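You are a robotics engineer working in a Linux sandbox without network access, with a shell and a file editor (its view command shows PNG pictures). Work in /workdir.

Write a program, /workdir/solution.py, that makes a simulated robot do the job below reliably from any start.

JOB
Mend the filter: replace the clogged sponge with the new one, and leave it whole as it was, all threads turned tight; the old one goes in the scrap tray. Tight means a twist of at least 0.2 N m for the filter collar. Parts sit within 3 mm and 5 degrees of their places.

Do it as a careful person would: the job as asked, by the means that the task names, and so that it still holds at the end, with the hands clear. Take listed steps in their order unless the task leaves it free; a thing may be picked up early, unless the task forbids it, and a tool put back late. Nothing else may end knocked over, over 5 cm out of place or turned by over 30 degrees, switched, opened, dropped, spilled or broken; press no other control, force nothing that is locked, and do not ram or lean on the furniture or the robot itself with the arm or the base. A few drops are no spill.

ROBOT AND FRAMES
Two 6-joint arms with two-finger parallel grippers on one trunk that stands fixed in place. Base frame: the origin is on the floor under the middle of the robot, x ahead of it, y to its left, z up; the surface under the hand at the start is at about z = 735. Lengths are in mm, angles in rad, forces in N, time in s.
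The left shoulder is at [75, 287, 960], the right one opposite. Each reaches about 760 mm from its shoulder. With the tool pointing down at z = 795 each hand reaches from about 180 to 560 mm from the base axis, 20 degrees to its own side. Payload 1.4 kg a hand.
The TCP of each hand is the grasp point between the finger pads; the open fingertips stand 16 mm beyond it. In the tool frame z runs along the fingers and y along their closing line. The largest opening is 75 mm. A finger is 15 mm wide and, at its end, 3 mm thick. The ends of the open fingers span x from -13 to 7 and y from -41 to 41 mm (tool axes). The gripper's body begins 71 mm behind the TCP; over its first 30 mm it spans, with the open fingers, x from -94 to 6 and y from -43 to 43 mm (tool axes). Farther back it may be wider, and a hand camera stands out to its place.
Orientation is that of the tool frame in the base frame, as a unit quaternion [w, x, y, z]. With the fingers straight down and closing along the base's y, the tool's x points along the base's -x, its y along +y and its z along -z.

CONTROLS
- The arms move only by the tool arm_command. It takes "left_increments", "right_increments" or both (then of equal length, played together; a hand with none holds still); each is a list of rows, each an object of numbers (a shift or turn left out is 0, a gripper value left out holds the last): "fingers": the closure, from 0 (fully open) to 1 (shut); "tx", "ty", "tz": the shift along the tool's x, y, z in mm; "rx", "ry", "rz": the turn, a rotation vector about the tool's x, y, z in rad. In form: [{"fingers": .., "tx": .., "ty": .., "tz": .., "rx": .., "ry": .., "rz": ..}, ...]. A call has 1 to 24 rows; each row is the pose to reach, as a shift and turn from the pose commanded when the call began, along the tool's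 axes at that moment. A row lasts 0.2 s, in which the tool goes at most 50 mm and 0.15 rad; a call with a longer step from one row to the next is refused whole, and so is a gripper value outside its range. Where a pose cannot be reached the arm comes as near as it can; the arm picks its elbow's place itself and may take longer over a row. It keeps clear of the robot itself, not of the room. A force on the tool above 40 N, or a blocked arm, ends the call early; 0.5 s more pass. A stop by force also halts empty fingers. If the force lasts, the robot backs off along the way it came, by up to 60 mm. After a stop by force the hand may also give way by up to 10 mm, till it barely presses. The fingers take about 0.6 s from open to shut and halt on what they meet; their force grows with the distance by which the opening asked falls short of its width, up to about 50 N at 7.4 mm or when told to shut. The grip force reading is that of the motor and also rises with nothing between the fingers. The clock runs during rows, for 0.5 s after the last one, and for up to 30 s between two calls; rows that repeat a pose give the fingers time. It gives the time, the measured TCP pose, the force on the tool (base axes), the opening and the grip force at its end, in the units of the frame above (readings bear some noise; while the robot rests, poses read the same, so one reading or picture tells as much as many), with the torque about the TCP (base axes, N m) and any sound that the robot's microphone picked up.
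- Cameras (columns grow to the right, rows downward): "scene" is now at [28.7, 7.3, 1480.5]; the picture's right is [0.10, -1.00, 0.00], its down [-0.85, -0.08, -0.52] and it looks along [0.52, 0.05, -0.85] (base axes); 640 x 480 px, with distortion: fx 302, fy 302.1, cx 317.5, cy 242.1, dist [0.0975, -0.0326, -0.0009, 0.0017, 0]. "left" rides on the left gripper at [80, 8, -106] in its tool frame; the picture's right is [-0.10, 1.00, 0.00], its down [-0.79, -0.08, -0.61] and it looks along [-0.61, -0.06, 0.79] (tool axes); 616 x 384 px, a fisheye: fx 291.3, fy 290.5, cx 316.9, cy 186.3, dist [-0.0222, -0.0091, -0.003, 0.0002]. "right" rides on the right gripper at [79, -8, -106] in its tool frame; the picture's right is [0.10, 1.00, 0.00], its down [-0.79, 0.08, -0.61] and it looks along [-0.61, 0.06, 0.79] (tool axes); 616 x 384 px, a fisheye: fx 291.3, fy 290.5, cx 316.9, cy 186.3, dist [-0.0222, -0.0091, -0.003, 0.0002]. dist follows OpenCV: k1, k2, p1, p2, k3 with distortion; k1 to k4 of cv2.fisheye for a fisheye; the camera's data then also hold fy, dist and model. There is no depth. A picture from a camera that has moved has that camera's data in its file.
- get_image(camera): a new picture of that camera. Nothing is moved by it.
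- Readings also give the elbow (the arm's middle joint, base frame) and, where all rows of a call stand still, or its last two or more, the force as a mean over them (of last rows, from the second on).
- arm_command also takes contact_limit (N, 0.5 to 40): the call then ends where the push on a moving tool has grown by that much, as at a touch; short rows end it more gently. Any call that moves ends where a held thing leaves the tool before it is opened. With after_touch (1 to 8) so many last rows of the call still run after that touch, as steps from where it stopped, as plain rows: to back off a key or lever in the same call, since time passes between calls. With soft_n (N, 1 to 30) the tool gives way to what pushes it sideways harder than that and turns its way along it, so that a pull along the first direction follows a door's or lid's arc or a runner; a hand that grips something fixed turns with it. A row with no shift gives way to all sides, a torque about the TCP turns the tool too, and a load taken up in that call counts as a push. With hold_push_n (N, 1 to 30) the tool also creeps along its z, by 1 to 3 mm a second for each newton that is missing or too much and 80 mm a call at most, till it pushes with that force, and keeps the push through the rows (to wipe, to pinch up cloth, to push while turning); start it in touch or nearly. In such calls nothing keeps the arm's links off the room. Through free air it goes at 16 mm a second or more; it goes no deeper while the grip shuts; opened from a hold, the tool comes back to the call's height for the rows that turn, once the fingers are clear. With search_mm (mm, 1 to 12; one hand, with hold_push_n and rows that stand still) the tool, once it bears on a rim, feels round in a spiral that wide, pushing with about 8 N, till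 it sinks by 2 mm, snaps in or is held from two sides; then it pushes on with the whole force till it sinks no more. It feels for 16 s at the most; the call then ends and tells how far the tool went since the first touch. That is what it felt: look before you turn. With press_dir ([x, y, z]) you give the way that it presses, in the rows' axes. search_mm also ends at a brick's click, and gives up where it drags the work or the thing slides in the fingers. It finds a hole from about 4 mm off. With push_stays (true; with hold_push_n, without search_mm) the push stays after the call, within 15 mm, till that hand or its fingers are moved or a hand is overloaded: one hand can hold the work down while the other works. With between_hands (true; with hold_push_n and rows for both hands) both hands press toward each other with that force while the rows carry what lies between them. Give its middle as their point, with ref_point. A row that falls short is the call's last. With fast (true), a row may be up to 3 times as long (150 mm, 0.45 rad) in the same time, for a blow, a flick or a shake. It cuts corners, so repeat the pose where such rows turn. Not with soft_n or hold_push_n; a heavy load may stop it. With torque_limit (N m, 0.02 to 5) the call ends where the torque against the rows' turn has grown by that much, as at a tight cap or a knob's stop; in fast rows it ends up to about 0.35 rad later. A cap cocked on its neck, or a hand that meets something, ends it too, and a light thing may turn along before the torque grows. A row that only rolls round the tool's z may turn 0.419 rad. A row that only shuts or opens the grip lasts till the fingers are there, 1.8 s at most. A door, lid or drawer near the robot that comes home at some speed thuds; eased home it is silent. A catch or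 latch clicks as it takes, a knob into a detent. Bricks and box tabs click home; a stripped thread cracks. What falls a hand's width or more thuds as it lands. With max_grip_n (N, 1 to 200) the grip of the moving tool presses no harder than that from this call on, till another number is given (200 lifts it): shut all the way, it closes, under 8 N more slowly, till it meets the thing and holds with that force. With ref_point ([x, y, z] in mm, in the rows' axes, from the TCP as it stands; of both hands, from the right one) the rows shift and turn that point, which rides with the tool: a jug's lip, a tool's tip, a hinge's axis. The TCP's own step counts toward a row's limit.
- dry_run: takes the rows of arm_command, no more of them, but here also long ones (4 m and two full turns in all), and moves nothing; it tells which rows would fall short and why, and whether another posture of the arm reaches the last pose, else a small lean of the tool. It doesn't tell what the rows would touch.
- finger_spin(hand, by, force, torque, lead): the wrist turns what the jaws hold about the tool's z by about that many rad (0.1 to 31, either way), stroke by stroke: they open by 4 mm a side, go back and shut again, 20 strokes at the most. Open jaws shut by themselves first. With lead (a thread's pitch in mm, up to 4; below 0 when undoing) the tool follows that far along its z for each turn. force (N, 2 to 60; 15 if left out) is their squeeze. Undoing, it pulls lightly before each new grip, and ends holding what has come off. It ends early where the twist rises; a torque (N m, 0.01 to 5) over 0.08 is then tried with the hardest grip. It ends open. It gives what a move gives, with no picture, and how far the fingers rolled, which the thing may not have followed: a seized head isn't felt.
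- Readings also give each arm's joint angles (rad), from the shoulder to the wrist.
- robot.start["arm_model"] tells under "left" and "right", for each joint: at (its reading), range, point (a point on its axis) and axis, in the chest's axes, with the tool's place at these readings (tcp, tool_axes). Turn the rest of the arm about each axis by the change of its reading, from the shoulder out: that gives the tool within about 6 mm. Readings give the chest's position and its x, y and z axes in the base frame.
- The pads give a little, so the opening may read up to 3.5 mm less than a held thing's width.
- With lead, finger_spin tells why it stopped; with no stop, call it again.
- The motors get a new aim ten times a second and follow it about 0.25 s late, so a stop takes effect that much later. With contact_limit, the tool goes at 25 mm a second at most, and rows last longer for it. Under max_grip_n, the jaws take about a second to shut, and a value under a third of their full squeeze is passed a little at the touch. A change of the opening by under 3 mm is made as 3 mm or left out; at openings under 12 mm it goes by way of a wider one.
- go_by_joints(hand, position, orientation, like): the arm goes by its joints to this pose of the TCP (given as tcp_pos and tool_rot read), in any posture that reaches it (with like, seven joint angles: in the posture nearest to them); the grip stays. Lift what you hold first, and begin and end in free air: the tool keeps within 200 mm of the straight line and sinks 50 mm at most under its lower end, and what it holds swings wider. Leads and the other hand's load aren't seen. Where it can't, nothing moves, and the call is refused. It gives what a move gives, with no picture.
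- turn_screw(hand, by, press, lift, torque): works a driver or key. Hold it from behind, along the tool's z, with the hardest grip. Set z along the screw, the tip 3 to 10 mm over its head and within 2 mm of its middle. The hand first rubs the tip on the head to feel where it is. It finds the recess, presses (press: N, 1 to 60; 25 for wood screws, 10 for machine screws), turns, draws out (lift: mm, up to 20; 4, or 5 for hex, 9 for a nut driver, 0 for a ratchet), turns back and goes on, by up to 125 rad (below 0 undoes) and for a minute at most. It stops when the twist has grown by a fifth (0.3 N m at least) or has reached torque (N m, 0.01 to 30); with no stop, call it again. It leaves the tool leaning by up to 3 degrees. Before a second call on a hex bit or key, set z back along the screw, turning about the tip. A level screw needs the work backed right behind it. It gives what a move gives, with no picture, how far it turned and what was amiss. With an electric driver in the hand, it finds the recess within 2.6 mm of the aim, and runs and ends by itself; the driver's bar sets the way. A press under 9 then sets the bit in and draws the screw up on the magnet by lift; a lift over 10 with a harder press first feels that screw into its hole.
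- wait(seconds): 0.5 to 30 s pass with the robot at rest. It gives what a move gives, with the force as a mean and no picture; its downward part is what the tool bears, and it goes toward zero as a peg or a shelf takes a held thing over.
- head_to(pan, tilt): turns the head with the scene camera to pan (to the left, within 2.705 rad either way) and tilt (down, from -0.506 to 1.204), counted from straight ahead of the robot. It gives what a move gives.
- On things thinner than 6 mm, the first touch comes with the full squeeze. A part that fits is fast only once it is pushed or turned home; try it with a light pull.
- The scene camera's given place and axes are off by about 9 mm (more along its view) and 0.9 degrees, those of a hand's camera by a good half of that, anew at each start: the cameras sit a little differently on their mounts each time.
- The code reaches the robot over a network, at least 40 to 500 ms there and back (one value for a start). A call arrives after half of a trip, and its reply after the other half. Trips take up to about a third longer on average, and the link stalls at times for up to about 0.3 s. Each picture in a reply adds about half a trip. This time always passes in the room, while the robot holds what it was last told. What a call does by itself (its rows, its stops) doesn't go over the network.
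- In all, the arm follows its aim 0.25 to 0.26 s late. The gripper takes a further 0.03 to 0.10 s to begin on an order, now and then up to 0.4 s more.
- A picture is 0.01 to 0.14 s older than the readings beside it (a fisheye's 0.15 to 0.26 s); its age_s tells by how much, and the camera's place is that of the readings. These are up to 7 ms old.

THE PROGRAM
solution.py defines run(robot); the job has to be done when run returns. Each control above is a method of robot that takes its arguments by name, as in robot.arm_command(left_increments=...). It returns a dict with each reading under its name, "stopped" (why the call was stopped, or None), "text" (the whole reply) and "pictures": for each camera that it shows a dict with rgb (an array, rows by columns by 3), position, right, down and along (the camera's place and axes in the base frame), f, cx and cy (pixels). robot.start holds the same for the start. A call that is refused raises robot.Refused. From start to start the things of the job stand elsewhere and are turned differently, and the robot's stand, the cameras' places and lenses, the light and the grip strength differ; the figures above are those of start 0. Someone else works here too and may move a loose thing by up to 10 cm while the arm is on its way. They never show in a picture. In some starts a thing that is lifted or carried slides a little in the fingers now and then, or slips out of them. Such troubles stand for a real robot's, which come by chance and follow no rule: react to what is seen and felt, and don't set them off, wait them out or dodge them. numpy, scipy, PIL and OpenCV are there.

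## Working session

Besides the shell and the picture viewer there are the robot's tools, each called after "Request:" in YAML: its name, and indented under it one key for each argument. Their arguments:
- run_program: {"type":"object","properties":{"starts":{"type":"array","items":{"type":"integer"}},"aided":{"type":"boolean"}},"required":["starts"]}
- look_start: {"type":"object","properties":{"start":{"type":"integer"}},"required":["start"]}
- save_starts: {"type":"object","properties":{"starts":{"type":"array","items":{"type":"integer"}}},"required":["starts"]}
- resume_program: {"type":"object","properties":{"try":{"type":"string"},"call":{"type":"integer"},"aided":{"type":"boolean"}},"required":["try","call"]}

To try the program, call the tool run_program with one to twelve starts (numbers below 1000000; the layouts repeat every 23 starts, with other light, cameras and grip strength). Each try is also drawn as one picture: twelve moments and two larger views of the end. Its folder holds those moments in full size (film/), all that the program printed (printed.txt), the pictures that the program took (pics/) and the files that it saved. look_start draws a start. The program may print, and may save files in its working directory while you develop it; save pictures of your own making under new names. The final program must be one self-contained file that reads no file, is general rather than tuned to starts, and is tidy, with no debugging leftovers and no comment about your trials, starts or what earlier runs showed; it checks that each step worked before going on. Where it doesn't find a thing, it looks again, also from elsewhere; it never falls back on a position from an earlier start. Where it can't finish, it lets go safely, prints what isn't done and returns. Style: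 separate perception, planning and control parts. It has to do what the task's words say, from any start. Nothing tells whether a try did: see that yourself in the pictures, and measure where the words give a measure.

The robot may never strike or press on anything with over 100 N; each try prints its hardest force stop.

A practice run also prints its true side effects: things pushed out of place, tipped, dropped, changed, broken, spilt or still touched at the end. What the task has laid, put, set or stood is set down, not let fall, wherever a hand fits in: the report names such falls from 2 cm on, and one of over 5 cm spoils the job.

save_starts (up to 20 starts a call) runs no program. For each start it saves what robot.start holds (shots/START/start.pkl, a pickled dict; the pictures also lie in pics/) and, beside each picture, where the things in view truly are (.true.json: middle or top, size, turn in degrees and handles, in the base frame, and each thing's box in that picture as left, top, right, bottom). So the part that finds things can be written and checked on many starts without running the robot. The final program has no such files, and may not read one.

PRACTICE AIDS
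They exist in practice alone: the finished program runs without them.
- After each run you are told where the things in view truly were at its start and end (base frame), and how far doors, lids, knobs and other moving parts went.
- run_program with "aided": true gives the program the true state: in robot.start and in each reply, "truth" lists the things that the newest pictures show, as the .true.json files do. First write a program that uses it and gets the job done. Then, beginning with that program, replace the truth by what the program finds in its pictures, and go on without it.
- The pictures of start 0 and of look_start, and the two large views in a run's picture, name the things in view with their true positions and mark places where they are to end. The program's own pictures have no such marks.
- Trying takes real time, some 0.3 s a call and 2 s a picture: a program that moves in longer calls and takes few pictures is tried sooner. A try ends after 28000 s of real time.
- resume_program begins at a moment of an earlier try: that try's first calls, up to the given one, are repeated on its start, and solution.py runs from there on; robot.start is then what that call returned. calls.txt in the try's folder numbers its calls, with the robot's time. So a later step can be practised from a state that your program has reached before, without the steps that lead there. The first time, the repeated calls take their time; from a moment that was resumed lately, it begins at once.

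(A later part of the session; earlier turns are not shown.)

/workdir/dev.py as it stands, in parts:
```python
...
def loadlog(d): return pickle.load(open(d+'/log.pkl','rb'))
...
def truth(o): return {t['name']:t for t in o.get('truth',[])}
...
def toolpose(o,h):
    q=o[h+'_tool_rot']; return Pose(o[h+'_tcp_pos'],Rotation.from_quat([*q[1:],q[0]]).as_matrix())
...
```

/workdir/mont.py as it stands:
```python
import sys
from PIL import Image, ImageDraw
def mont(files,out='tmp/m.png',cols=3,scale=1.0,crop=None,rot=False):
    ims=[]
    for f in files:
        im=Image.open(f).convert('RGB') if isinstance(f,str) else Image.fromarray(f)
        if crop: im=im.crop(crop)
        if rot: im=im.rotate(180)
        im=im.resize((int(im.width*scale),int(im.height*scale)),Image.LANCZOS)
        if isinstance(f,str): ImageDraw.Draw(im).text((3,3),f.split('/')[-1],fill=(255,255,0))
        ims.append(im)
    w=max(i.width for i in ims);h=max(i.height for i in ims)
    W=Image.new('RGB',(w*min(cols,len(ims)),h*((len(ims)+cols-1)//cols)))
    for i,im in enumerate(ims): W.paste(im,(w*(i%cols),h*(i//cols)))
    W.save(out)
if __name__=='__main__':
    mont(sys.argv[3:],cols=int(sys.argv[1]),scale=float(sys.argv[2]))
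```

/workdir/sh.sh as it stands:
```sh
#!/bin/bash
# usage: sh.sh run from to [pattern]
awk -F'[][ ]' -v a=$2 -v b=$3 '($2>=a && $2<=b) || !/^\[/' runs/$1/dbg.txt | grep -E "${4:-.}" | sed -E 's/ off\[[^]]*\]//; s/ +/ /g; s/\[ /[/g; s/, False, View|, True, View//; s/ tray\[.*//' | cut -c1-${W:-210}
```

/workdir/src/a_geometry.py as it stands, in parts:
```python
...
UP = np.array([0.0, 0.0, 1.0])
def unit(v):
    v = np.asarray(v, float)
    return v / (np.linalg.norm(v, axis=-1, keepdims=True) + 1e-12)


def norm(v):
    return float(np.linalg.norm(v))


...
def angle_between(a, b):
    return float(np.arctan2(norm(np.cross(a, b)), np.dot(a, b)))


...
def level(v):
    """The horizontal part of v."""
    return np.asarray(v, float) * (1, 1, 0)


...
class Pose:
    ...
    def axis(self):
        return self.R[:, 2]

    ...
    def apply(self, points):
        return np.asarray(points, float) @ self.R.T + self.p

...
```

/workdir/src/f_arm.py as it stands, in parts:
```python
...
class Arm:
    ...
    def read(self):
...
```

Request:
run_program:
  starts: [46,47,48,51,52,53,57,60,64,66]
  aided: true

```text
start 46: the program ran to its end; ended at 762 s after 385 calls; force stops 0; side effects: none; picture: runs/021_start46/film.png
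truly, at the start (base frame, mm): filter foot middle [433.0, 52.0, 805.0], turned -52.0 degrees; new sponge middle [517.0, -157.0, 769.0], turned 90.0 degrees; filter collar middle [433.0, 52.0, 842.0], turned -52.0 degrees; lift tube middle [433.0, 52.0, 895.0], turned -52.0 degrees; clogged sponge middle [433.0, 52.0, 809.0], turned -52.0 degrees; airlift scrap top [553.0, 227.0, 748.0], turned -90.0 degrees; scrap tray middle [553.0, 227.0, 755.0], turned -90.0 degrees; filter work board middle [601.0, 47.0, 739.0], turned -90.0 degrees
truly, at the end (base frame, mm): filter foot middle [421.0, 59.0, 805.0], turned 171.0 degrees; new sponge middle [422.0, 58.0, 809.0], turned -21.0 degrees; filter collar middle [421.0, 59.0, 842.0], turned -166.0 degrees; lift tube middle [421.0, 59.0, 895.0], turned -56.0 degrees; clogged sponge middle [562.0, 228.0, 773.0], turned -40.0 degrees; airlift scrap top [553.0, 227.0, 748.0], turned -90.0 degrees

start 47: the program ran to its end; ended at 105 s after 52 calls; force stops 0; side effects: none; picture: runs/021_start47/film.png
truly, at the start (base frame, mm): filter foot middle [496.0, 22.0, 805.0], turned -76.0 degrees; new sponge middle [406.0, -122.0, 769.0], turned 163.0 degrees; filter collar middle [496.0, 22.0, 842.0], turned -76.0 degrees; lift tube middle [496.0, 22.0, 895.0], turned -76.0 degrees; clogged sponge middle [496.0, 22.0, 809.0], turned -76.0 degrees; airlift scrap top [473.0, 212.0, 748.0], turned -89.0 degrees; scrap tray middle [473.0, 212.0, 755.0], turned -89.0 degrees; filter work board middle [526.0, 33.0, 739.0], turned -89.0 degrees
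truly, at the end (base frame, mm): filter foot middle [462.0, 39.0, 805.0], turned -74.0 degrees; new sponge middle [406.0, -122.0, 769.0], turned 163.0 degrees; filter collar middle [462.0, 39.0, 842.0], turned -74.0 degrees; lift tube middle [462.0, 39.0, 895.0], turned -74.0 degrees; clogged sponge middle [462.0, 39.0, 809.0], turned -74.0 degrees; airlift scrap top [473.0, 212.0, 748.0], turned -89.0 degrees; scrap tray middle [473.0, 212.0, 755.0], turned -89.0 degrees
Gave up because a pose was out of reach. Not done: take the lift tube off; unscrew the collar; put the clogged sponge in the scrap tray; put the new sponge on; screw the collar on tight; push the lift tube home.

start 48: the program ran to its end; ended at 772 s after 362 calls; force stops 0; side effects: none; picture: runs/021_start48/film.png
truly, at the start (base frame, mm): filter foot middle [335.0, -82.0, 805.0], turned -124.0 degrees; new sponge middle [443.0, -258.0, 769.0], turned 96.0 degrees; filter collar middle [335.0, -82.0, 842.0], turned -124.0 degrees; lift tube middle [335.0, -82.0, 895.0], turned -124.0 degrees; clogged sponge middle [335.0, -82.0, 809.0], turned -124.0 degrees; airlift scrap top [470.0, 136.0, 748.0], turned -92.0 degrees; scrap tray middle [470.0, 136.0, 755.0], turned -92.0 degrees; filter work board middle [514.0, -45.0, 739.0], turned -92.0 degrees; filter leaflet middle [673.0, -51.0, 877.0], turned -92.0 degrees
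truly, at the end (base frame, mm): filter foot middle [330.0, -92.0, 805.0], turned 173.0 degrees; new sponge middle [330.0, -93.0, 809.0], turned 27.0 degrees; filter collar middle [330.0, -92.0, 842.0], turned 94.0 degrees; lift tube middle [330.0, -92.0, 895.0], turned -120.0 degrees; clogged sponge middle [486.0, 140.0, 773.0], turned -85.0 degrees; airlift scrap top [471.0, 136.0, 748.0], turned -92.0 degrees

start 51: the program ran to its end; ended at 399 s after 182 calls; force stops 0; side effects: none; picture: runs/021_start51/film.png
truly, at the start (base frame, mm): filter foot middle [237.0, -197.0, 805.0], turned -156.0 degrees; filter collar middle [237.0, -197.0, 842.0], turned -156.0 degrees; lift tube middle [237.0, -197.0, 895.0], turned -156.0 degrees; clogged sponge middle [237.0, -197.0, 809.0], turned -156.0 degrees; airlift scrap top [453.0, -172.0, 748.0], turned -135.0 degrees; filter work board middle [361.0, -335.0, 739.0], turned -135.0 degrees; filter leaflet middle [474.0, -447.0, 877.0], turned -135.0 degrees; scrap tray middle [453.0, -172.0, 755.0], turned -135.0 degrees
truly, at the end (base frame, mm): filter foot middle [243.0, -200.0, 805.0], turned -135.0 degrees; new sponge middle [169.0, -448.0, 769.0], turned 60.0 degrees; filter collar middle [344.0, -289.0, 752.0], turned -117.0 degrees; lift tube middle [303.0, -57.0, 786.0], turned -93.0 degrees; clogged sponge middle [457.0, -172.0, 773.0], turned 151.0 degrees; airlift scrap top [453.0, -172.0, 748.0], turned -135.0 degrees; filter leaflet middle [474.0, -447.0, 877.0], turned -135.0 degrees; filter work board middle [361.0, -335.0, 739.0], turned -135.0 degrees; scrap tray middle [453.0, -172.0, 755.0], turned -135.0 degrees
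Gave up because a pose was out of reach. Not done: put the new sponge on; screw the collar on tight; push the lift tube home.

start 52: the program ran to its end; ended at 109 s after 53 calls; force stops 6, the hardest at 45 N; side effects: airlift tube is still touched; picture: runs/021_start52/film.png
truly, at the start (base frame, mm): filter foot middle [244.0, 166.0, 805.0], turned -63.0 degrees; new sponge middle [481.0, 189.0, 769.0], turned 70.0 degrees; filter collar middle [244.0, 166.0, 842.0], turned -63.0 degrees; lift tube middle [244.0, 166.0, 895.0], turned -63.0 degrees; clogged sponge middle [244.0, 166.0, 809.0], turned -63.0 degrees; airlift scrap top [210.0, 369.0, 748.0], turned -44.0 degrees; scrap tray middle [210.0, 369.0, 755.0], turned -44.0 degrees; filter leaflet middle [485.0, 393.0, 877.0], turned -44.0 degrees; filter work board middle [374.0, 279.0, 739.0], turned -44.0 degrees
truly, at the end (base frame, mm): filter foot middle [244.0, 405.0, 924.0], turned -37.0 degrees; new sponge middle [481.0, 189.0, 769.0], turned 70.0 degrees; filter collar middle [240.0, 404.0, 960.0], turned -37.0 degrees; lift tube middle [236.0, 402.0, 1013.0], turned -36.0 degrees; clogged sponge middle [244.0, 406.0, 928.0], turned -38.0 degrees; airlift scrap top [210.0, 369.0, 748.0], turned -44.0 degrees; scrap tray middle [210.0, 369.0, 755.0], turned -44.0 degrees; filter leaflet middle [485.0, 393.0, 877.0], turned -44.0 degrees; filter work board middle [374.0, 279.0, 739.0], turned -44.0 degrees
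Gave up because stopped in row 6 (left hand): the force on the tool passed its limit at 43 N (the readings are from after the stop); the commanded pose is now the measured one. Not done: take the lift tube off; unscrew the collar; put the clogged sponge in the scrap tray; put the new sponge on; screw the collar on tight; push the lift tube home.

start 53: the program ran to its end; ended at 874 s after 340 calls; force stops 0; side effects: none; picture: runs/021_start53/film.png
truly, at the start (base frame, mm): filter foot middle [375.0, 20.0, 805.0], turned -54.0 degrees; new sponge middle [450.0, -153.0, 769.0], turned 165.0 degrees; filter collar middle [375.0, 20.0, 842.0], turned -54.0 degrees; lift tube middle [375.0, 20.0, 895.0], turned -54.0 degrees; clogged sponge middle [375.0, 20.0, 809.0], turned -54.0 degrees; airlift scrap top [457.0, 215.0, 748.0], turned -90.0 degrees; scrap tray middle [457.0, 215.0, 755.0], turned -90.0 degrees; filter work board middle [508.0, 35.0, 739.0], turned -90.0 degrees; filter leaflet middle [667.0, 36.0, 877.0], turned -90.0 degrees
truly, at the end (base frame, mm): filter foot middle [383.0, 23.0, 805.0], turned 179.0 degrees; new sponge middle [383.0, 23.0, 809.0], turned 54.0 degrees; filter collar middle [383.0, 23.0, 842.0], turned 0.0 degrees; lift tube middle [383.0, 23.0, 895.0], turned -54.0 degrees; clogged sponge middle [484.0, 211.0, 773.0], turned -2.0 degrees; airlift scrap top [457.0, 215.0, 748.0], turned -90.0 degrees; scrap tray middle [457.0, 215.0, 755.0], turned -90.0 degrees

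start 57: the program ran to its end; ended at 976 s after 489 calls; force stops 0; side effects: airlift foot on the floor; airlift sponge on the floor; airlift collar on the floor; airlift tube on the floor; picture: runs/021_start57/film.png
truly, at the start (base frame, mm): filter foot middle [462.0, 46.0, 805.0], turned -170.0 degrees; new sponge middle [413.0, -244.0, 769.0], turned -84.0 degrees; filter collar middle [462.0, 46.0, 842.0], turned -170.0 degrees; lift tube middle [462.0, 46.0, 895.0], turned -170.0 degrees; clogged sponge middle [462.0, 46.0, 809.0], turned -170.0 degrees; airlift scrap top [680.0, 76.0, 748.0], turned -134.0 degrees; filter work board middle [590.0, -88.0, 739.0], turned -134.0 degrees
truly, at the end (base frame, mm): lift tube middle [376.0, 457.0, 20.0], turned -31.0 degrees; clogged sponge middle [679.0, 81.0, 773.0], turned 24.0 degrees; airlift scrap top [680.0, 76.0, 748.0], turned -134.0 degrees
truly, parts that move: red gift box right front ear turns from 90 (shut) to 0 (open) degrees: -0 at the start, -0 to -0 on the way, -0 at the end; red gift box right inner wall turns from 90 (shut) to 0 (open) degrees: -0 at the start, -0 to -0 on the way, -0 at the end; red gift box right wall top turns from 90 (shut) to 0 (open) degrees: -0 at the start, -0 to -0 on the way, -0 at the end; red gift box right outer wall turns from 90 (shut) to 0 (open) degrees: 0 at the start, 0 to 0 on the way, 0 at the end
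Gave up because a pose was out of reach. Not done: push the lift tube home.

start 60: the program ran to its end; ended at 828 s after 398 calls; force stops 0; side effects: none; picture: runs/021_start60/film.png
truly, at the start (base frame, mm): filter foot middle [432.0, -100.0, 805.0], turned -109.0 degrees; new sponge middle [380.0, -304.0, 769.0], turned -156.0 degrees; filter collar middle [432.0, -100.0, 842.0], turned -109.0 degrees; lift tube middle [432.0, -100.0, 895.0], turned -109.0 degrees; clogged sponge middle [432.0, -100.0, 809.0], turned -109.0 degrees; airlift scrap top [417.0, 67.0, 748.0], turned -89.0 degrees; scrap tray middle [417.0, 67.0, 755.0], turned -89.0 degrees; filter work board middle [469.0, -112.0, 739.0], turned -89.0 degrees; filter leaflet middle [627.0, -111.0, 877.0], turned -89.0 degrees
truly, at the end (base frame, mm): filter foot middle [445.0, -93.0, 805.0], turned 170.0 degrees; new sponge middle [444.0, -93.0, 809.0], turned 153.0 degrees; filter collar middle [445.0, -93.0, 842.0], turned -128.0 degrees; lift tube middle [423.0, -246.0, 786.0], turned -101.0 degrees; clogged sponge middle [424.0, 72.0, 773.0], turned -86.0 degrees; airlift scrap top [420.0, 75.0, 748.0], turned -90.0 degrees
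Gave up because the lift tube doesn't hold. Not done: push the lift tube home.

start 64: the program ran to its end; ended at 811 s after 370 calls; force stops 1, the hardest at 40 N; side effects: none; picture: runs/021_start64/film.png
truly, at the start (base frame, mm): filter foot middle [472.0, 70.0, 805.0], turned -70.0 degrees; new sponge middle [608.0, -26.0, 769.0], turned 112.0 degrees; filter collar middle [472.0, 70.0, 842.0], turned -70.0 degrees; lift tube middle [472.0, 70.0, 895.0], turned -70.0 degrees; clogged sponge middle [472.0, 70.0, 809.0], turned -70.0 degrees; airlift scrap top [558.0, 224.0, 748.0], turned -89.0 degrees; scrap tray middle [558.0, 224.0, 755.0], turned -89.0 degrees; filter work board middle [611.0, 45.0, 739.0], turned -89.0 degrees
truly, at the end (base frame, mm): filter foot middle [478.0, 74.0, 805.0], turned -138.0 degrees; new sponge middle [478.0, 73.0, 809.0], turned 54.0 degrees; filter collar middle [478.0, 74.0, 842.0], turned 147.0 degrees; lift tube middle [478.0, 74.0, 895.0], turned -71.0 degrees; clogged sponge middle [566.0, 226.0, 773.0], turned -48.0 degrees; airlift scrap top [558.0, 224.0, 748.0], turned -89.0 degrees

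start 66: the program ran to its end; ended at 528 s after 269 calls; force stops 1, the hardest at 40 N; side effects: none; picture: runs/021_start66/film.png
truly, at the start (base frame, mm): filter foot middle [406.0, 11.0, 805.0], turned -55.0 degrees; new sponge middle [516.0, -110.0, 769.0], turned -90.0 degrees; filter collar middle [406.0, 11.0, 842.0], turned -55.0 degrees; lift tube middle [406.0, 11.0, 895.0], turned -55.0 degrees; clogged sponge middle [406.0, 11.0, 809.0], turned -55.0 degrees; airlift scrap top [504.0, 223.0, 748.0], turned -90.0 degrees; scrap tray middle [504.0, 223.0, 755.0], turned -90.0 degrees; filter work board middle [553.0, 42.0, 739.0], turned -90.0 degrees
truly, at the end (base frame, mm): filter foot middle [403.0, 8.0, 805.0], turned -51.0 degrees; new sponge middle [403.0, 8.0, 809.0], turned -68.0 degrees; filter collar middle [301.0, -102.0, 752.0], turned 15.0 degrees; lift tube middle [347.0, 169.0, 786.0], turned -10.0 degrees; clogged sponge middle [511.0, 225.0, 773.0], turned -23.0 degrees; airlift scrap top [504.0, 223.0, 748.0], turned -90.0 degrees; scrap tray middle [504.0, 223.0, 755.0], turned -90.0 degrees
Gave up because the collar catches on the post. Not done: screw the collar on tight; push the lift tube home.
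```

```bash
cd /workdir; grep -E "^\[[0-9]+ [0-9]+s\] [a-z_]+\(\)|TROUBLE" runs/021_start{46,48,53,64}/dbg.txt | sed 's/runs.021_start//; s/.dbg.txt//' | grep -E "TROUBLE|fit_tube|fit_collar" | cut -c1-170; awk '/fit_collar/{f=1} f' runs/021_start46/dbg.txt | grep -vE "sight|transfer|settle" | sed -E 's/ +/ /g; s/\[ /[/g' | cut -c1-190 | head -120
```

```text
46:[145 306s]   TROUBLE in take : the clogged sponge slipped out of the fingers
46:[218 435s] fit_collar()
46:[341 694s] fit_tube()
48:[15 36s]    TROUBLE in settle : a pose was out of reach
48:[191 415s]   TROUBLE in thread_on : the new sponge slipped out of the fingers
48:[198 432s] fit_collar()
48:[319 698s] fit_tube()
53:[173 447s] fit_collar()
53:[298 782s] fit_tube()
64:[179 405s] fit_collar()
64:[191 433s]   TROUBLE in clasp : stopped in row 1 (left hand): the force on the tool passed its limit at 40 N (the readings are from after the stop); the commanded pose
64:[194 439s] fit_collar()
64:[308 700s] fit_tube()
[218 435s] fit_collar()
[218 435s] inspect(left, collar)
[222 448s] take(left, collar, [-3.5 0. 19. ]/[14.2 0. ])
[232 464s] = clasp(left, collar) l [345.2 -72.5 763.9] F[-0.2 1.5 0.4] T[-1 5 0] w43.7 g49.7
[234 466s] held collar w 43.7 q0.83 [-0.5 -0.2 2. ]/[-1.4 0.6] rel[-76.7 -125.4 49.1] true[-78. -119. 51.] collar[340,-67,795]y-66t1
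[234 466s] thread_on(left, [425.6 49.3 834.5]/[0. 0.], 106, 95.00)
[236 472s] held collar w 43.7 q0.78 [-0.7 -0.3 2.4]/[-2.5 1.1] rel[-3.6 -1.8 158.3] true[-4. -3. 161.] collar[414,49,905]y52t0
[240 479s] held collar w 43.7 q0.79 [-1. -0.2 2.5]/[-2.3 0.7] rel[-2.3 2.4 134.1] true[-2. 2. 137.] collar[416,54,881]y52t0
[244 486s] held collar w 43.7 q0.81 [-0.3 -0.3 0.3]/[-0. 1.2] rel[-0.4 2.5 133.5] true[1. 3. 134.] collar[419,55,878]y52t2
[248 493s] held collar w 43.7 q0.81 [-0.2 -0.2 0.2]/[0.4 1.6] rel[1.6 0.2 135.8] true[3. 1. 136.] collar[421,53,880]y51t2
[250 498s] held collar w 43.7 q0.79 [0.1 -0.2 -0.1]/[-1.9 0.8] rel[0.5 -0.3 106.9] true[0. 0. 107.] collar[419,52,851]y51t0
[250 498s] = load_height(left) 99.6 l [423.1 41.1 862.6] F[1.2 -0.5 3.6] T[32 17 1] w43.7 g49.7 foot[419,52,805]y-49t0 collar[419,52,851]y51t0
[252 499s] held collar w 43.7 q0.79 [0.1 -0.2 -0. ]/[-0.9 0.8] rel[1.3 0.8 106.4] true[0. 0. 107.] collar[419,52,851]y50t0
[252 499s] = thread_on l [424. 42.5 862.4] F[0.4 -2. 3.3] T[44 16 8] w43.7 g50.1 foot[419,52,805]y-49t0 new[420,52,809]y116t0 collar[419,52,851]y50t0 tube[394,205,786]y-37t0 clogged[562,228,
[253 502s] = bear(list, [-0. -0. -5.]) l [421.4 44.8 861.7] F[2.1 -2. 6.2] T[6 -27 10] w43.7 g49.8 foot[419,52,805]y-49t0 collar[419,52,851]y0t0 tube[394,205,786]y-37t0
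[254 504s] = bear(list, [-0. -0. -5.]) l [421. 48.9 861.6] F[-1.5 -0.3 3.9] T[19 -33 14] w43.7 g50.2 foot[420,53,805]y-50t0 collar[420,53,851]y-50t1 tube[394,205,786]y-37t0
[255 507s] = bear(list, [-0. -0. -5.]) l [423.9 51.7 861.3] F[-0.2 -1.8 6.1] T[-5 -49 7] w43.7 g49.7 foot[420,54,805]y-51t0 collar[420,54,850]y-100t1 tube[394,205,786]y-37t0
[256 510s] = bear(list, [-0. -0. -5.]) l [428.6 53.1 860.8] F[-0.4 0.7 0.9] T[-13 -25 7] w43.7 g49.9 foot[421,55,805]y-53t0 collar[421,54,850]y-149t1 tube[394,205,786]y-37t0
[262 521s] level collar 99.80 m0.80 q0.64 [-1. -1.2 99.8] foot[421,55,805]y-53t0 collar[421,55,849]y-150t0
[262 521s] screw_down(left, [-3.5 0. 19. ]/[9.2 0. ], 1.15, -2.35)
[266 529s] = clasp(left, collar) l [428.1 48.2 860.7] F[0.4 -0.6 2.4] T[8 11 3] w44.9 g50.9
[267 532s] = bear(list, [-0. -0. -18.]) l [426.5 46.6 856.5] F[0.9 -0.1 16.5] T[25 24 9] w44.5 g49.0 foot[422,54,805]y-53t0 collar[422,54,849]y160t0 tube[394,205,786]y-37t0
[268 535s] = bear(list, [-0. -0. -18.]) l [425.7 46.4 856.3] F[1.9 -1.9 15.3] T[18 29 10] w44.9 g49.9 foot[422,54,805]y-53t0 collar[422,54,848]y110t0 tube[394,205,786]y-37t0
[269 537s] = bear(list, [-0. -0. -18.]) l [424.5 46.4 855.6] F[1.1 -0.3 17.3] T[3 23 9] w44.5 g49.0 foot[422,54,805]y-53t0 collar[422,54,848]y59t0 tube[394,205,786]y-37t0
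[270 540s] = bear(list, [-0. -0. -18.]) l [424.1 47.6 855.4] F[3.6 -2.1 16.4] T[5 21 10] w44.5 g49.6 foot[422,54,805]y-53t0 collar[422,54,848]y9t0 tube[394,205,786]y-37t0
[276 552s] level collar 97.00 m0.76 q0.63 [-0.3 1.2 97. ] foot[422,54,805]y-53t0 collar[422,54,848]y9t0
[280 560s] = clasp(left, collar) l [426.8 48.1 856.2] F[-1.2 0.8 0.8] T[-2 4 -4] w44.9 g50.0
[281 563s] = bear(list, [-0. -0. -18.]) l [425.4 46.9 852.3] F[-1.3 1.6 14.2] T[19 29 11] w44.9 g50.0 foot[422,54,805]y-53t0 collar[422,54,847]y-40t0 tube[394,205,786]y-37t0
[282 565s] = bear(list, [-0. -0. -18.]) l [424.7 46.6 851.7] F[-0.7 0.7 14.2] T[12 20 10] w44.9 g50.1 foot[422,54,805]y-53t0 collar[422,54,847]y-90t0 tube[394,205,786]y-37t0
[283 568s] = bear(list, [-0. -0. -18.]) l [423.9 46.6 851.5] F[-0.6 -0.2 16.9] T[-1 17 10] w44.9 g50.3 foot[422,54,805]y-53t0 collar[422,54,846]y-141t0 tube[394,205,786]y-37t0
[284 570s] = bear(list, [-0. -0. -18.]) l [423.7 47.5 851.1] F[1.4 -0.6 16.5] T[-22 14 11] w44.9 g50.1 foot[422,54,805]y-53t0 collar[422,54,846]y169t0 tube[394,205,786]y-37t0
[290 582s] level collar 96.41 m0.73 q0.61 [-0.6 -0.2 96.4] foot[420,56,805]y-52t0 collar[420,56,846]y178t0
[294 590s] = clasp(left, collar) l [425.3 49.9 854. ] F[-4.8 4.5 -0.1] T[-8 -5 2] w44.5 g50.3
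[295 593s] = bear(list, [-0. -0. -18.]) l [424.6 48.5 850. ] F[-2.5 2.5 13.9] T[32 22 10] w44.5 g49.7 foot[421,56,805]y-52t0 collar[421,56,846]y128t0 tube[394,205,786]y-37t0
[296 596s] = bear(list, [-0. -0. -18.]) l [423.9 47.6 849.7] F[-2.7 2. 14.6] T[17 8 12] w44.5 g49.7 foot[421,56,805]y-52t0 collar[421,56,845]y78t0 tube[394,205,786]y-37t0
[297 598s] = bear(list, [-0. -0. -18.]) l [422.8 47.8 849.4] F[-1.4 0.5 15.3] T[-12 -37 12] w44.5 g49.9 foot[421,56,805]y-52t0 collar[421,56,845]y28t0 tube[394,205,786]y-37t0
[298 601s] = bear(list, [-0. -0. -18.]) l [423.8 49.4 849.2] F[-0.2 0.3 15.1] T[-60 -45 10] w44.5 g49.9 foot[421,56,805]y-53t0 collar[421,56,845]y-23t0 tube[394,205,786]y-37t0
[304 612s] level collar 93.93 m0.75 q0.61 [0.2 0.4 93.9] foot[422,56,805]y-53t0 collar[422,56,844]y-23t0
[306 616s] = clasp(left, collar) l [425. 47. 859.] F[-1.8 0.9 0.9] T[-8 10 -4] w39.0 g50.3
[307 619s] = bear(list, [-0. -0. -18.]) l [422.2 47.8 855.3] F[-3.1 3.9 14.1] T[-29 -27 9] w39.0 g49.6 foot[422,57,805]y-53t0 collar[422,57,844]y-73t0 tube[394,205,786]y-37t0
[308 622s] = bear(list, [-0. -0. -18.]) l [422.3 49.9 854.8] F[-3.7 3.3 13.1] T[-3 0 10] w39.0 g49.4 foot[422,57,805]y-53t0 collar[422,57,844]y-123t0 tube[394,205,786]y-37t0
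[309 624s] = bear(list, [-0. -0. -18.]) l [423.8 50.9 854.4] F[-2.7 2.8 14. ] T[-21 -37 7] w39.0 g49.3 foot[422,57,805]y-53t0 collar[422,57,843]y-173t0 tube[394,205,786]y-37t0
[310 627s] = bear(list, [-0. -0. -18.]) l [426.4 50.6 854.3] F[-1.7 2.2 15.4] T[-52 -52 7] w39.0 g49.3 foot[423,57,805]y-53t0 collar[423,56,843]y137t0 tube[394,205,786]y-37t0
[316 638s] level collar 91.91 m0.75 q0.62 [0.2 0.4 91.9] foot[423,57,805]y-53t0 collar[423,57,843]y136t0
[319 645s] = clasp(left, collar) l [426.9 46.9 854.5] F[0.6 -0.3 2.3] T[0 17 -4] w43.7 g49.4
[320 648s] = bear(list, [-0. -0. -18.]) l [424.4 47.6 850.5] F[2.8 -1.6 16.7] T[6 28 10] w43.7 g49.7 foot[424,57,805]y-52t0 collar[424,57,842]y91t0 tube[394,205,786]y-37t0
[321 650s] = bear(list, [-0. -0. -18.]) l [424. 49.1 849.8] F[-1.6 0.9 14.6] T[-7 9 10] w43.7 g50.1 foot[424,57,805]y-53t0 collar[424,57,842]y41t0 tube[394,205,786]y-37t0
[322 653s] = bear(list, [-0. -0. -18.]) l [424.5 49.9 849.5] F[1.9 0.2 16.4] T[-13 22 11] w43.7 g49.5 foot[424,57,805]y-53t0 collar[424,57,841]y-9t0 tube[394,205,786]y-37t0
[323 655s] = bear(list, [-0. -0. -18.]) l [425.8 49.9 849.2] F[2. -1.8 16.6] T[-11 18 47] w43.7 g49.8 foot[424,57,805]y-81t0 collar[424,57,841]y-58t0 tube[394,205,786]y-37t0
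[329 667s] level collar 90.80 m0.73 q0.61 [0.2 0. 90.8] foot[422,58,805]y-81t0 collar[422,58,842]y-57t0
[332 673s] = clasp(left, collar) l [426.1 51. 853.8] F[-1.2 1.4 -0.4] T[-5 3 -4] w43.3 g50.1
[333 676s] = bear(list, [-0. -0. -21.]) l [425.7 49. 849.3] F[-3.4 3. 18.1] T[10 23 39] w43.3 g50.0 foot[427,59,805]y-139t0 collar[427,59,841]y-116t0 tube[394,205,786]y-37t0
[334 678s] = bear(list, [-0. -0. -21.]) l [425.8 48.3 849.4] F[-2.2 1.2 18.2] T[0 12 45] w43.3 g50.1 foot[427,56,805]y171t0 collar[427,56,841]y-166t0 tube[394,205,786]y-37t0
[340 692s] level collar 90.04 m0.74 q0.63 [-0.1 0.6 90. ] foot[427,56,805]y171t0 collar[427,56,842]y-166t0
[341 694s] fit_tube()
[341 694s] inspect(left, lift tube)
[343 699s] take(left, lift tube, [-3.5 0. 72. ]/[10.3 0. ])
[353 714s] = clasp(left, lift tube) l [402.1 206.6 813.7] F[-1.5 0.4 0.6] T[-2 7 0] w19.9 g49.8
[355 717s] held lift tube w 19.9 q0.77 [-1.1 -0.4 0.5]/[1.1 -0.1] rel[-21. 153.8 93.9] true[-29. 148. 93.] tube[398,204,837]y-37t0
[355 717s] thread_on(left, [431.5 50.6 851.8]/[0. 0.], 122, 112)
[357 720s] held lift tube w 19.9 q0.73 [-1.6 -0.3 -1.8]/[1.3 -0.2] rel[0.1 -6.9 197.2] true[-4. -7. 197.] tube[423,49,941]y-57t1
[361 728s] held lift tube w 19.9 q0.75 [-3.1 -0.1 0.1]/[3.9 -0.6] rel[-1.1 1.9 169. ] true[-5. 3. 169.] tube[422,59,913]y-57t0
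[363 730s] held lift tube w 19.9 q0.72 [1.2 -0.2 -1.8]/[-1.7 -0.4] rel[-1. -0.6 169.7] true[-4. 0. 170.] tube[423,56,914]y-56t4
[367 738s] held lift tube w 19.9 q0.73 [0.1 -0.2 -0.1]/[0.2 -0.4] rel[1.2 0.2 172.1] true[-2. 1. 174.] tube[425,57,918]y-56t2
[369 740s] held lift tube w 19.9 q0.78 [-0.9 -0.1 1.4]/[1.2 -0.8] rel[1.4 -0.6 153.7] true[-2. 1. 154.] tube[425,57,898]y-56t2
[369 740s] = load_height(left) 112.1 l [426.9 52.6 928. ] F[3.9 -3.3 2.1] T[4 2 0] w19.9 g50.2 foot[427,56,805]y171t0 tube[425,57,898]y-56t2
[369 740s] = thread_on l [426.9 52.6 928. ] F[3.9 -3.3 2.1] T[4 2 0] w19.9 g50.2 foot[427,56,805]y171t0 new[427,55,809]y-21t0 collar[427,56,842]y-166t0 tube[425,57,898]y-56t2 clogged[562,228
[369 740s] = load_height(left) 112.1 l [426.9 52.6 928. ] F[3.9 -3.3 2.1] T[4 2 0] w19.9 g50.2 foot[427,56,805]y171t0 tube[425,57,898]y-56t2
[370 742s] = bear(list, [-0. -0. -8.]) l [426.5 52.2 923.5] F[-0.5 1.7 6. ] T[3 10 0] w19.9 g49.7 foot[427,56,805]y171t0 collar[427,56,842]y-166t0 tube[425,57,896]y-56t2
[371 743s] = bear(list, [-0. -0. -14.]) l [426.3 51.8 921.8] F[2.4 -1.8 12. ] T[8 15 0] w19.9 g50.7 foot[427,56,805]y171t0 collar[427,56,842]y-166t0 tube[425,56,895]y-56t2
[372 745s] = bear(list, [-0. -0. -20.]) l [426. 51.6 920.3] F[0.6 -0.2 15.9] T[1 17 0] w19.9 g49.8 foot[427,56,805]y171t0 collar[427,56,842]y-166t0 tube[425,56,895]y-56t2
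[373 746s] TEXT ['heard: snap']
[373 746s] = bear(list, [-0. -0. -26.]) l [427. 51. 918.1] F[-1.1 1.1 22. ] T[5 46 -4] w19.9 g50.2 foot[427,56,805]y171t0 collar[427,56,842]y-166t0 tube[426,56,895]y-56t1
[374 747s] = bear(list, [-0. -0. -32.]) l [425.3 52. 913. ] F[-2.2 2.2 24.7] T[6 39 -1] w19.9 g49.5 foot[427,56,805]y171t0 collar[427,56,842]y-166t0 tube[426,56,895]y-56t1
[376 749s] held lift tube w 19.9 q0.76 [-2.2 -0.2 0.3]/[1.8 -0.6] rel[3. -1.8 150.2] true[-1. 0. 151.] tube[426,56,895]y-56t1
[376 749s] lifts_foot(left, lift tube, [-6.5 0. 71.1]/[15.5 0. ])
[379 753s] = lifts_foot True l [424.6 54.5 924.2] F[0.5 -0.1 1.9] T[-5 -5 1] w19.9 g49.8 foot[421,59,805]y171t0 new[422,59,809]y-21t0 collar[421,59,842]y-166t0 tube[422,59,895]y-56t0 clogged
[383 757s] level lift tube 108.77 m0.78 q0.82 [0.1 0.3 108.8] foot[421,59,805]y171t0 tube[421,59,895]y-56t0
[383 757s] free_hands()
[383 757s] withdraw()
[385 762s] END foot[421,59,805]y171t0 new[422,58,809]y-21t0 collar[421,59,842]y-166t0 tube[421,59,895]y-56t0 clogged[562,228,773]y-40t0
```

```bash
cd /workdir && W=230 ./sh.sh 021_start47 5 60 | grep -v transfer | head -60
```

```text
[5 12s] = spot(View, filter) True Body([484.5 16.1 737.2]/[0.3 0.5] m0.56 q0.77) -> [479.7 15.9 744. ]/[0. 0.]
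[5 12s] = spot(View, new sponge) True Body([399.4 -129.3 739.3]/[-2. 1.2] m0.94 q0.89) -> [397. -128.5 744. ]/[0. 0.]
[5 12s] tray [460.3 203.6 744. ]/[0. 0.] 0.81
[5 12s] remove_tube()
[5 12s] pull_tube()
[5 12s] inspect(left, filter)
[7 18s] = sight(left, filter, 135.00) ok Body([497.3 22.3 740.2]/[0.2 -0.5] m0.70 q0.80) -> [479.7 15.9 744. ] sh[-18.6 -3. ] foot[496,22,805]y-76t0
[7 18s] free_hands()
[7 18s] = removal() (left, [-3.5 0. 180. ]/[30.4 0. ], [479.7 15.9 744. ]/[0. 0.], [-38.5 17.2 0. ])
[7 18s] inspect(left, filter)
[9 21s] = sight(left, filter, 135.00) ok Body([478.5 16.8 744. ]/[0.1 -0.1] m0.70 q0.80) -> [479.7 15.9 744. ] sh[-18.3 -3.4] foot[496,22,805]y-76t0
[9 21s] = removal() (left, [-3.5 0. 180. ]/[30.4 0. ], [479.7 15.9 744. ]/[0. 0.], [-38.5 17.2 0. ])
[11 25s] = sight(left, filter, 24.00) ok Body([482.5 19.5 745.4]/[0.3 -0.7] m0.57 q0.74) -> [479.7 15.9 744.6] sh[-23.8 -3.4] foot[496,22,805]y-76t0
[15 34s] = settle([476.8 17.8 924.6]/[25.2 -17.1], 1.50) err [-1. 0.3 0.4] 0.004
[16 34s] = sight(left, filter, 6.00) ok Body([479.9 15.2 745. ]/[-0.4 0.2] m0.68 q0.74) -> [478.7 15.9 744.7] sh[-23.8 -3.4] foot[496,22,805]y-76t0
[17 36s] = clasp(left, filter, 20.00) l [475.3 17.8 924.7] F[-3.8 1.5 -0.9] T[1 1 7] w21.3 g56.3
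[24 46s] = sight(left, filter, 24.00) ok Body([439.9 32.4 745. ]/[0.2 -0.2] m0.64 q0.78) -> [440.4 31.9 744.7] sh[-23.8 -3.4] foot[458,39,805]y-76t0
[24 46s] inspect(right, filter)
[27 56s] = sight(right, filter, 135.00) ok Body([465.4 51.9 745.8]/[-2.2 0.2] m0.65 q0.79) -> [440.4 31.9 743.8] sh[-7.1 -19.2] foot[458,39,805]y-76t0
[27 56s] = tug(list) (right, [-42.3 -30.1 24.3]/[29.9 2. ], [440.4 31.9 851.8]/[0. 0.], [-3.5 0. 72. ]/[24.9 0. ])
[27 56s] press_foot(right, [-42.3 -30.1 24.3]/[29.9 2. ])
[29 63s] = sight(right, filter, 30.00) ok Body([441.1 31.6 744.3]/[0.3 1.9] m0.72 q0.75) -> [440.4 31.9 744.6] sh[-11.4 -21.4] foot[458,39,805]y-76t0
[31 65s] = sight(right, filter, 20.00) ok Body([441.3 29.4 745.6]/[0.1 0.2] m0.73 q0.73) -> [440.4 31.9 744.6] sh[-13.7 -21.1] foot[458,39,805]y-76t0
[34 72s] = settle([396.6 0.4 789. ]/[29.9 2. ], 1.50) err [0.3 1.4 0.4] 0.006
[35 72s] = sight(right, filter) ok Body([440.3 31.3 744. ]/[-0.2 -0.1] m0.81 q0.71) -> [440.4 31.9 744. ] sh[-13.2 -20.5] foot[458,39,805]y-76t0
[37 76s] = press_foot r [392.6 -3.5 769.2] F[-0.1 2.6 15.9] T[6 -3 3] w0.0 g37.7 foot[461,40,805]y-75t0 new[406,-122,769]y163t0 collar[461,40,842]y-75t0 tube[461,39,895]y-75t0 clogged[461,39,809]y-75t0
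[40 83s] = sight(left, filter, 24.00) MISSED Body([444. 32.8 743.5]/[0.3 -0. ] m0.33 q0.35) -> [440.4 31.9 744. ] sh[-23.8 -3.4] foot[461,39,805]y-75t0
[40 83s] = sight(left, filter, 135.00) MISSED Body([444.1 32.7 743.5]/[0.3 0. ] m0.32 q0.35) -> [440.4 31.9 744. ] sh[-23.8 -3.4] foot[461,39,805]y-75t0
[40 83s] TROUBLE in pull_tube : the filter isn't where it was
[40 83s] recover()
[45 90s] TEXT ['right hand out of reach, approached as far as the arm can: row 4 (row 4: the arm would meet the other arm; short by 11.0 mm and 0.0 rad)']
[45 90s] TROUBLE in recover : a pose was out of reach
[45 90s] recover()
[48 93s] TEXT ['right hand out of reach, approached as far as the arm can: row 3 (row 3: the arm would meet the other arm; short by 5.0 mm and 0.0 rad)']
[48 93s] TROUBLE in recover : a pose was out of reach
[48 93s] free_hands()
[48 93s] withdraw()
[52 105s] END foot[462,39,805]y-74t0 new[406,-122,769]y163t0 collar[462,39,842]y-74t0 tube[462,39,895]y-74t0 clogged[462,39,809]y-74t0
```

```bash
cd /workdir && W=250 ./sh.sh 021_start52 9 45 | head -48
```

```text
[10 25s] = sight(right, filter, 135.00) ok Body([244.1 163.9 741.2]/[0.9 0.9] m0.74 q0.81) -> [240.6 177. 744.1] sh[-9.9 5.7] foot[244,166,805]y-63t0
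[10 25s] = tug(list) (right, [28.2 -47.3 23.1]/[-18.5 30.9], [240.6 177. 852.1]/[0. 0.], [-3.5 0. 72. ]/[10.3 0. ])
[10 25s] press_foot(right, [28.2 -47.3 23.1]/[-18.5 30.9])
[12 31s] = sight(right, filter, 30.00) ok Body([237.9 177.6 745.5]/[-1. -2.] m0.75 q0.74) -> [240.6 177. 744. ] sh[-8.2 8.4] foot[244,166,805]y-63t0
[14 33s] = sight(right, filter, 20.00) ok Body([242.8 178. 744.6]/[-0. -0.4] m0.77 q0.71) -> [240.6 177. 744.3] sh[-10.5 7.9] foot[244,166,805]y-63t0
[16 38s] = settle([269.9 128. 787.4]/[-18.5 30.9], 1.50) err [0.4 0.4 0.1] 0.003
[17 38s] = sight(right, filter) ok Body([239.2 177.8 744.5]/[-0.2 0.1] m0.79 q0.68) -> [240.6 177. 744.3] sh[-8.9 6.7] foot[244,166,805]y-63t0
[19 43s] = press_foot r [267.3 120.5 769.3] F[0.6 -0.2 16.2] T[-4 4 4] w0.0 g34.8 foot[244,167,805]y-63t0 new[481,189,769]y70t0 collar[244,167,842]y-63t0 tube[244,167,895]y-63t0 clogged[244,167,809]y-63t0
[21 47s] = sight(left, filter, 24.00) ok Body([239.5 182. 744.7]/[0. 0.4] m0.77 q0.79) -> [240.6 177. 744.1] sh[-1.9 18.8] foot[244,167,805]y-63t0
[24 54s] = settle([237.2 176.3 924.1]/[10. 2.1], 1.50) err [0.1 -0.2 0.2] 0.004
[25 54s] = sight(left, filter, 6.00) ok Body([239.9 177.4 744. ]/[-0.1 0. ] m0.74 q0.77) -> [239.5 177.6 744. ] sh[-1.9 18.8] foot[244,167,805]y-63t0
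[26 56s] = clasp(left, lift tube) l [237.1 176.7 924.3] F[0.2 0.8 1.1] T[-16 -2 -2] w20.7 g49.5
[27 58s] two l [238.2 175.8 925.8] F[3.3 -1.9 -12.6] T[16 10 -4] w20.7 g50.0 r [267.3 119.2 768.3] F[1.3 0.2 16.1] T[13 12 3] w0.0 g34.6 foot[244,167,805]y-63t1 tube[244,166,895]y-63t0
[28 60s] two l [237.8 176.2 926.3] F[1.1 0.3 -7.3] T[-7 0 -2] w20.7 g49.6 r [271. 114.2 760.6] F[1. 0.1 5.7] T[-10 -1 4] w0.0 g35.0 foot[243,168,806]y-63t1 tube[244,167,896]y-63t1
[29 63s] two l [237.1 176.9 945.9] F[0.7 0.2 -1.6] T[13 14 -1] w20.7 g49.1 r [271.1 113.1 758.8] F[-0.7 -2.9 17.5] T[12 -3 4] w0.0 g35.1 foot[245,166,826]y-62t1 tube[244,166,916]y-62t1
[34 70s] held lift tube w 20.7 q0.77 [0.3 -0.1 -0.8]/[-0.7 -0.4] rel[-3.4 2.8 185.7] true[0. -1. 150.] tube[240,169,928]y-62t0
[34 70s] park(left)
[35 75s] set_down(left, [315.4 37.6 744. ]/[0. 0.])
[37 79s] held lift tube w 20.3 q0.74 [-1.7 -1.5 -0.3]/[2.3 0.9] rel[77.4 -125.1 142.4] true[0. 0. 151.] tube[321,47,895]y-111t0
[38 81s] TEXT ['stopped in row 5 (left hand): the force on the tool passed its limit at 42 N (the readings are from after the stop); the commanded pose is now the measured one']
[38 81s] TROUBLE in set_down : stopped in row 5 (left hand): the force on the tool passed its limit at 42 N (the readings are from after the stop); the commanded pose is now the measured one
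[38 81s] recover()
[40 84s] remove_tube()
[40 84s] park(left)
[40 84s] set_down(left, [315.4 37.6 744. ]/[0. 0.])
[41 86s] TEXT ['stopped in row 6 (left hand): the force on the tool passed its limit at 44 N (the readings are from after the stop); the commanded pose is now the measured one']
[41 86s] TROUBLE in set_down : stopped in row 6 (left hand): the force on the tool passed its limit at 44 N (the readings are from after the stop); the commanded pose is now the measured one
[41 86s] recover()
[43 90s] remove_tube()
[43 90s] park(left)
[43 90s] set_down(left, [315.4 37.6 744. ]/[0. 0.])
[44 92s] TEXT ['stopped in row 6 (left hand): the force on the tool passed its limit at 43 N (the readings are from after the stop); the commanded pose is now the measured one']
[44 92s] TROUBLE in set_down : stopped in row 6 (left hand): the force on the tool passed its limit at 43 N (the readings are from after the stop); the commanded pose is now the measured one
[44 92s] free_hands()
[44 92s] park(left)
[44 92s] set_down(left, [315.4 37.6 744. ]/[0. 0.])
[45 94s] TEXT ['stopped in row 5 (left hand): the force on the tool passed its limit at 43 N (the readings are from after the stop); the commanded pose is now the measured one']
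[45 94s] TROUBLE in set_down : stopped in row 5 (left hand): the force on the tool passed its limit at 43 N (the readings are from after the stop); the commanded pose is now the measured one
[45 94s] recover()
```

```bash
cd /workdir && cat > an11.py <<'E'
from dev import *
import re
for d in sorted(glob.glob(sys.argv[1])):
    L=loadlog(d); txt=open(d+'/dbg.txt').read()
    for m in re.finditer(r'\[(\d+) \d+s\] += press_foot +([lr]) ',txt):
        i=int(m.group(1)); h={'l':'left','r':'right'}[m.group(2)]
        foot=np.array(truth(L[i][2])['filter foot']['centre'])
        P=[toolpose(L[j][2],h) for j in range(i-3,i+14) if 'time' in L[j][2] and (j<=i or ('left_increments' in L[j][1] and 'right_increments' in L[j][1]))]
        tips=np.array([p.apply((0,0,16)) for p in P]); out=unit(level(tips[0]-foot)); lean=level(-P[0].axis)
        print(d[5:],h[0],'lean %.2f skew %.2f'%(np.arcsin(norm(lean)),angle_between(lean,out)),' | '.join('%.1f %.1f %.1f a%.0f'%(np.dot(t-tips[0],out),np.dot(t-tips[0],np.cross(UP,out)),(t-tips[0])[2],np.degrees(np.arccos(-p.axis[2])-np.arccos(-P[0].axis[2]))) for t,p in zip(tips[1:],P[1:])))
E
./py an11.py 'runs/021*'; ./py mont.py 3 0.7 runs/021_start52/im_017.jpg runs/021_start52/im_025.jpg runs/021_start52/im_034.jpg runs/021_start47/im_035.jpg runs/021_start47/im_040.jpg runs/021_start47/im_027.jpg
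```

```text
021_start46 r lean 0.56 skew 0.48 -2.6 -0.9 -12.9 a1 | -0.2 -3.5 -17.1 a0 | -0.4 -2.7 -17.2 a0
021_start47 r lean 0.58 skew 0.40 4.5 5.6 -16.5 a0 | 6.9 3.2 -20.4 a-0
021_start48 l lean 0.68 skew 0.01 -1.9 -2.3 -13.3 a0 | 1.1 -2.1 -16.5 a-0 | 0.5 -1.9 -16.3 a-0 | 0.8 -2.2 -16.7 a-0
021_start51 l lean 0.72 skew 0.10 -2.6 2.8 -12.2 a-0 | -1.0 4.8 -15.5 a-1 | -1.5 4.8 -15.5 a-1 | -1.9 4.7 -15.4 a-1 | -1.5 4.1 -15.6 a-1
021_start52 r lean 0.70 skew 0.05 0.4 -7.4 -14.9 a-0 | 3.2 -8.2 -18.0 a-1 | 4.1 -9.0 -18.9 a-0 | 10.9 -8.8 -27.0 a-3 | 11.8 -9.4 -28.8 a-3
021_start53 r lean 0.56 skew 0.72 0.1 -1.3 -14.5 a1 | 2.3 1.0 -17.1 a0 | 2.2 0.3 -17.0 a1
021_start57 r lean 0.58 skew 0.79 0.3 0.6 -12.6 a-0 | 3.2 2.0 -16.5 a-1 | 3.5 2.4 -16.8 a-1
021_start60 l lean 0.71 skew 0.72 0.4 1.6 -13.0 a-0 | 3.0 -0.6 -17.6 a-1 | 3.2 0.2 -17.7 a-1
021_start64 r lean 0.53 skew 0.70 1.3 -0.3 -14.9 a0 | 4.2 -1.8 -19.0 a-1 | 3.4 -2.0 -18.5 a-0 | 2.3 -2.3 -18.5 a-0
021_start66 r lean 0.52 skew 0.70 -0.7 2.4 -13.3 a1 | 1.1 1.9 -15.6 a0 | 0.7 2.0 -15.5 a1
```

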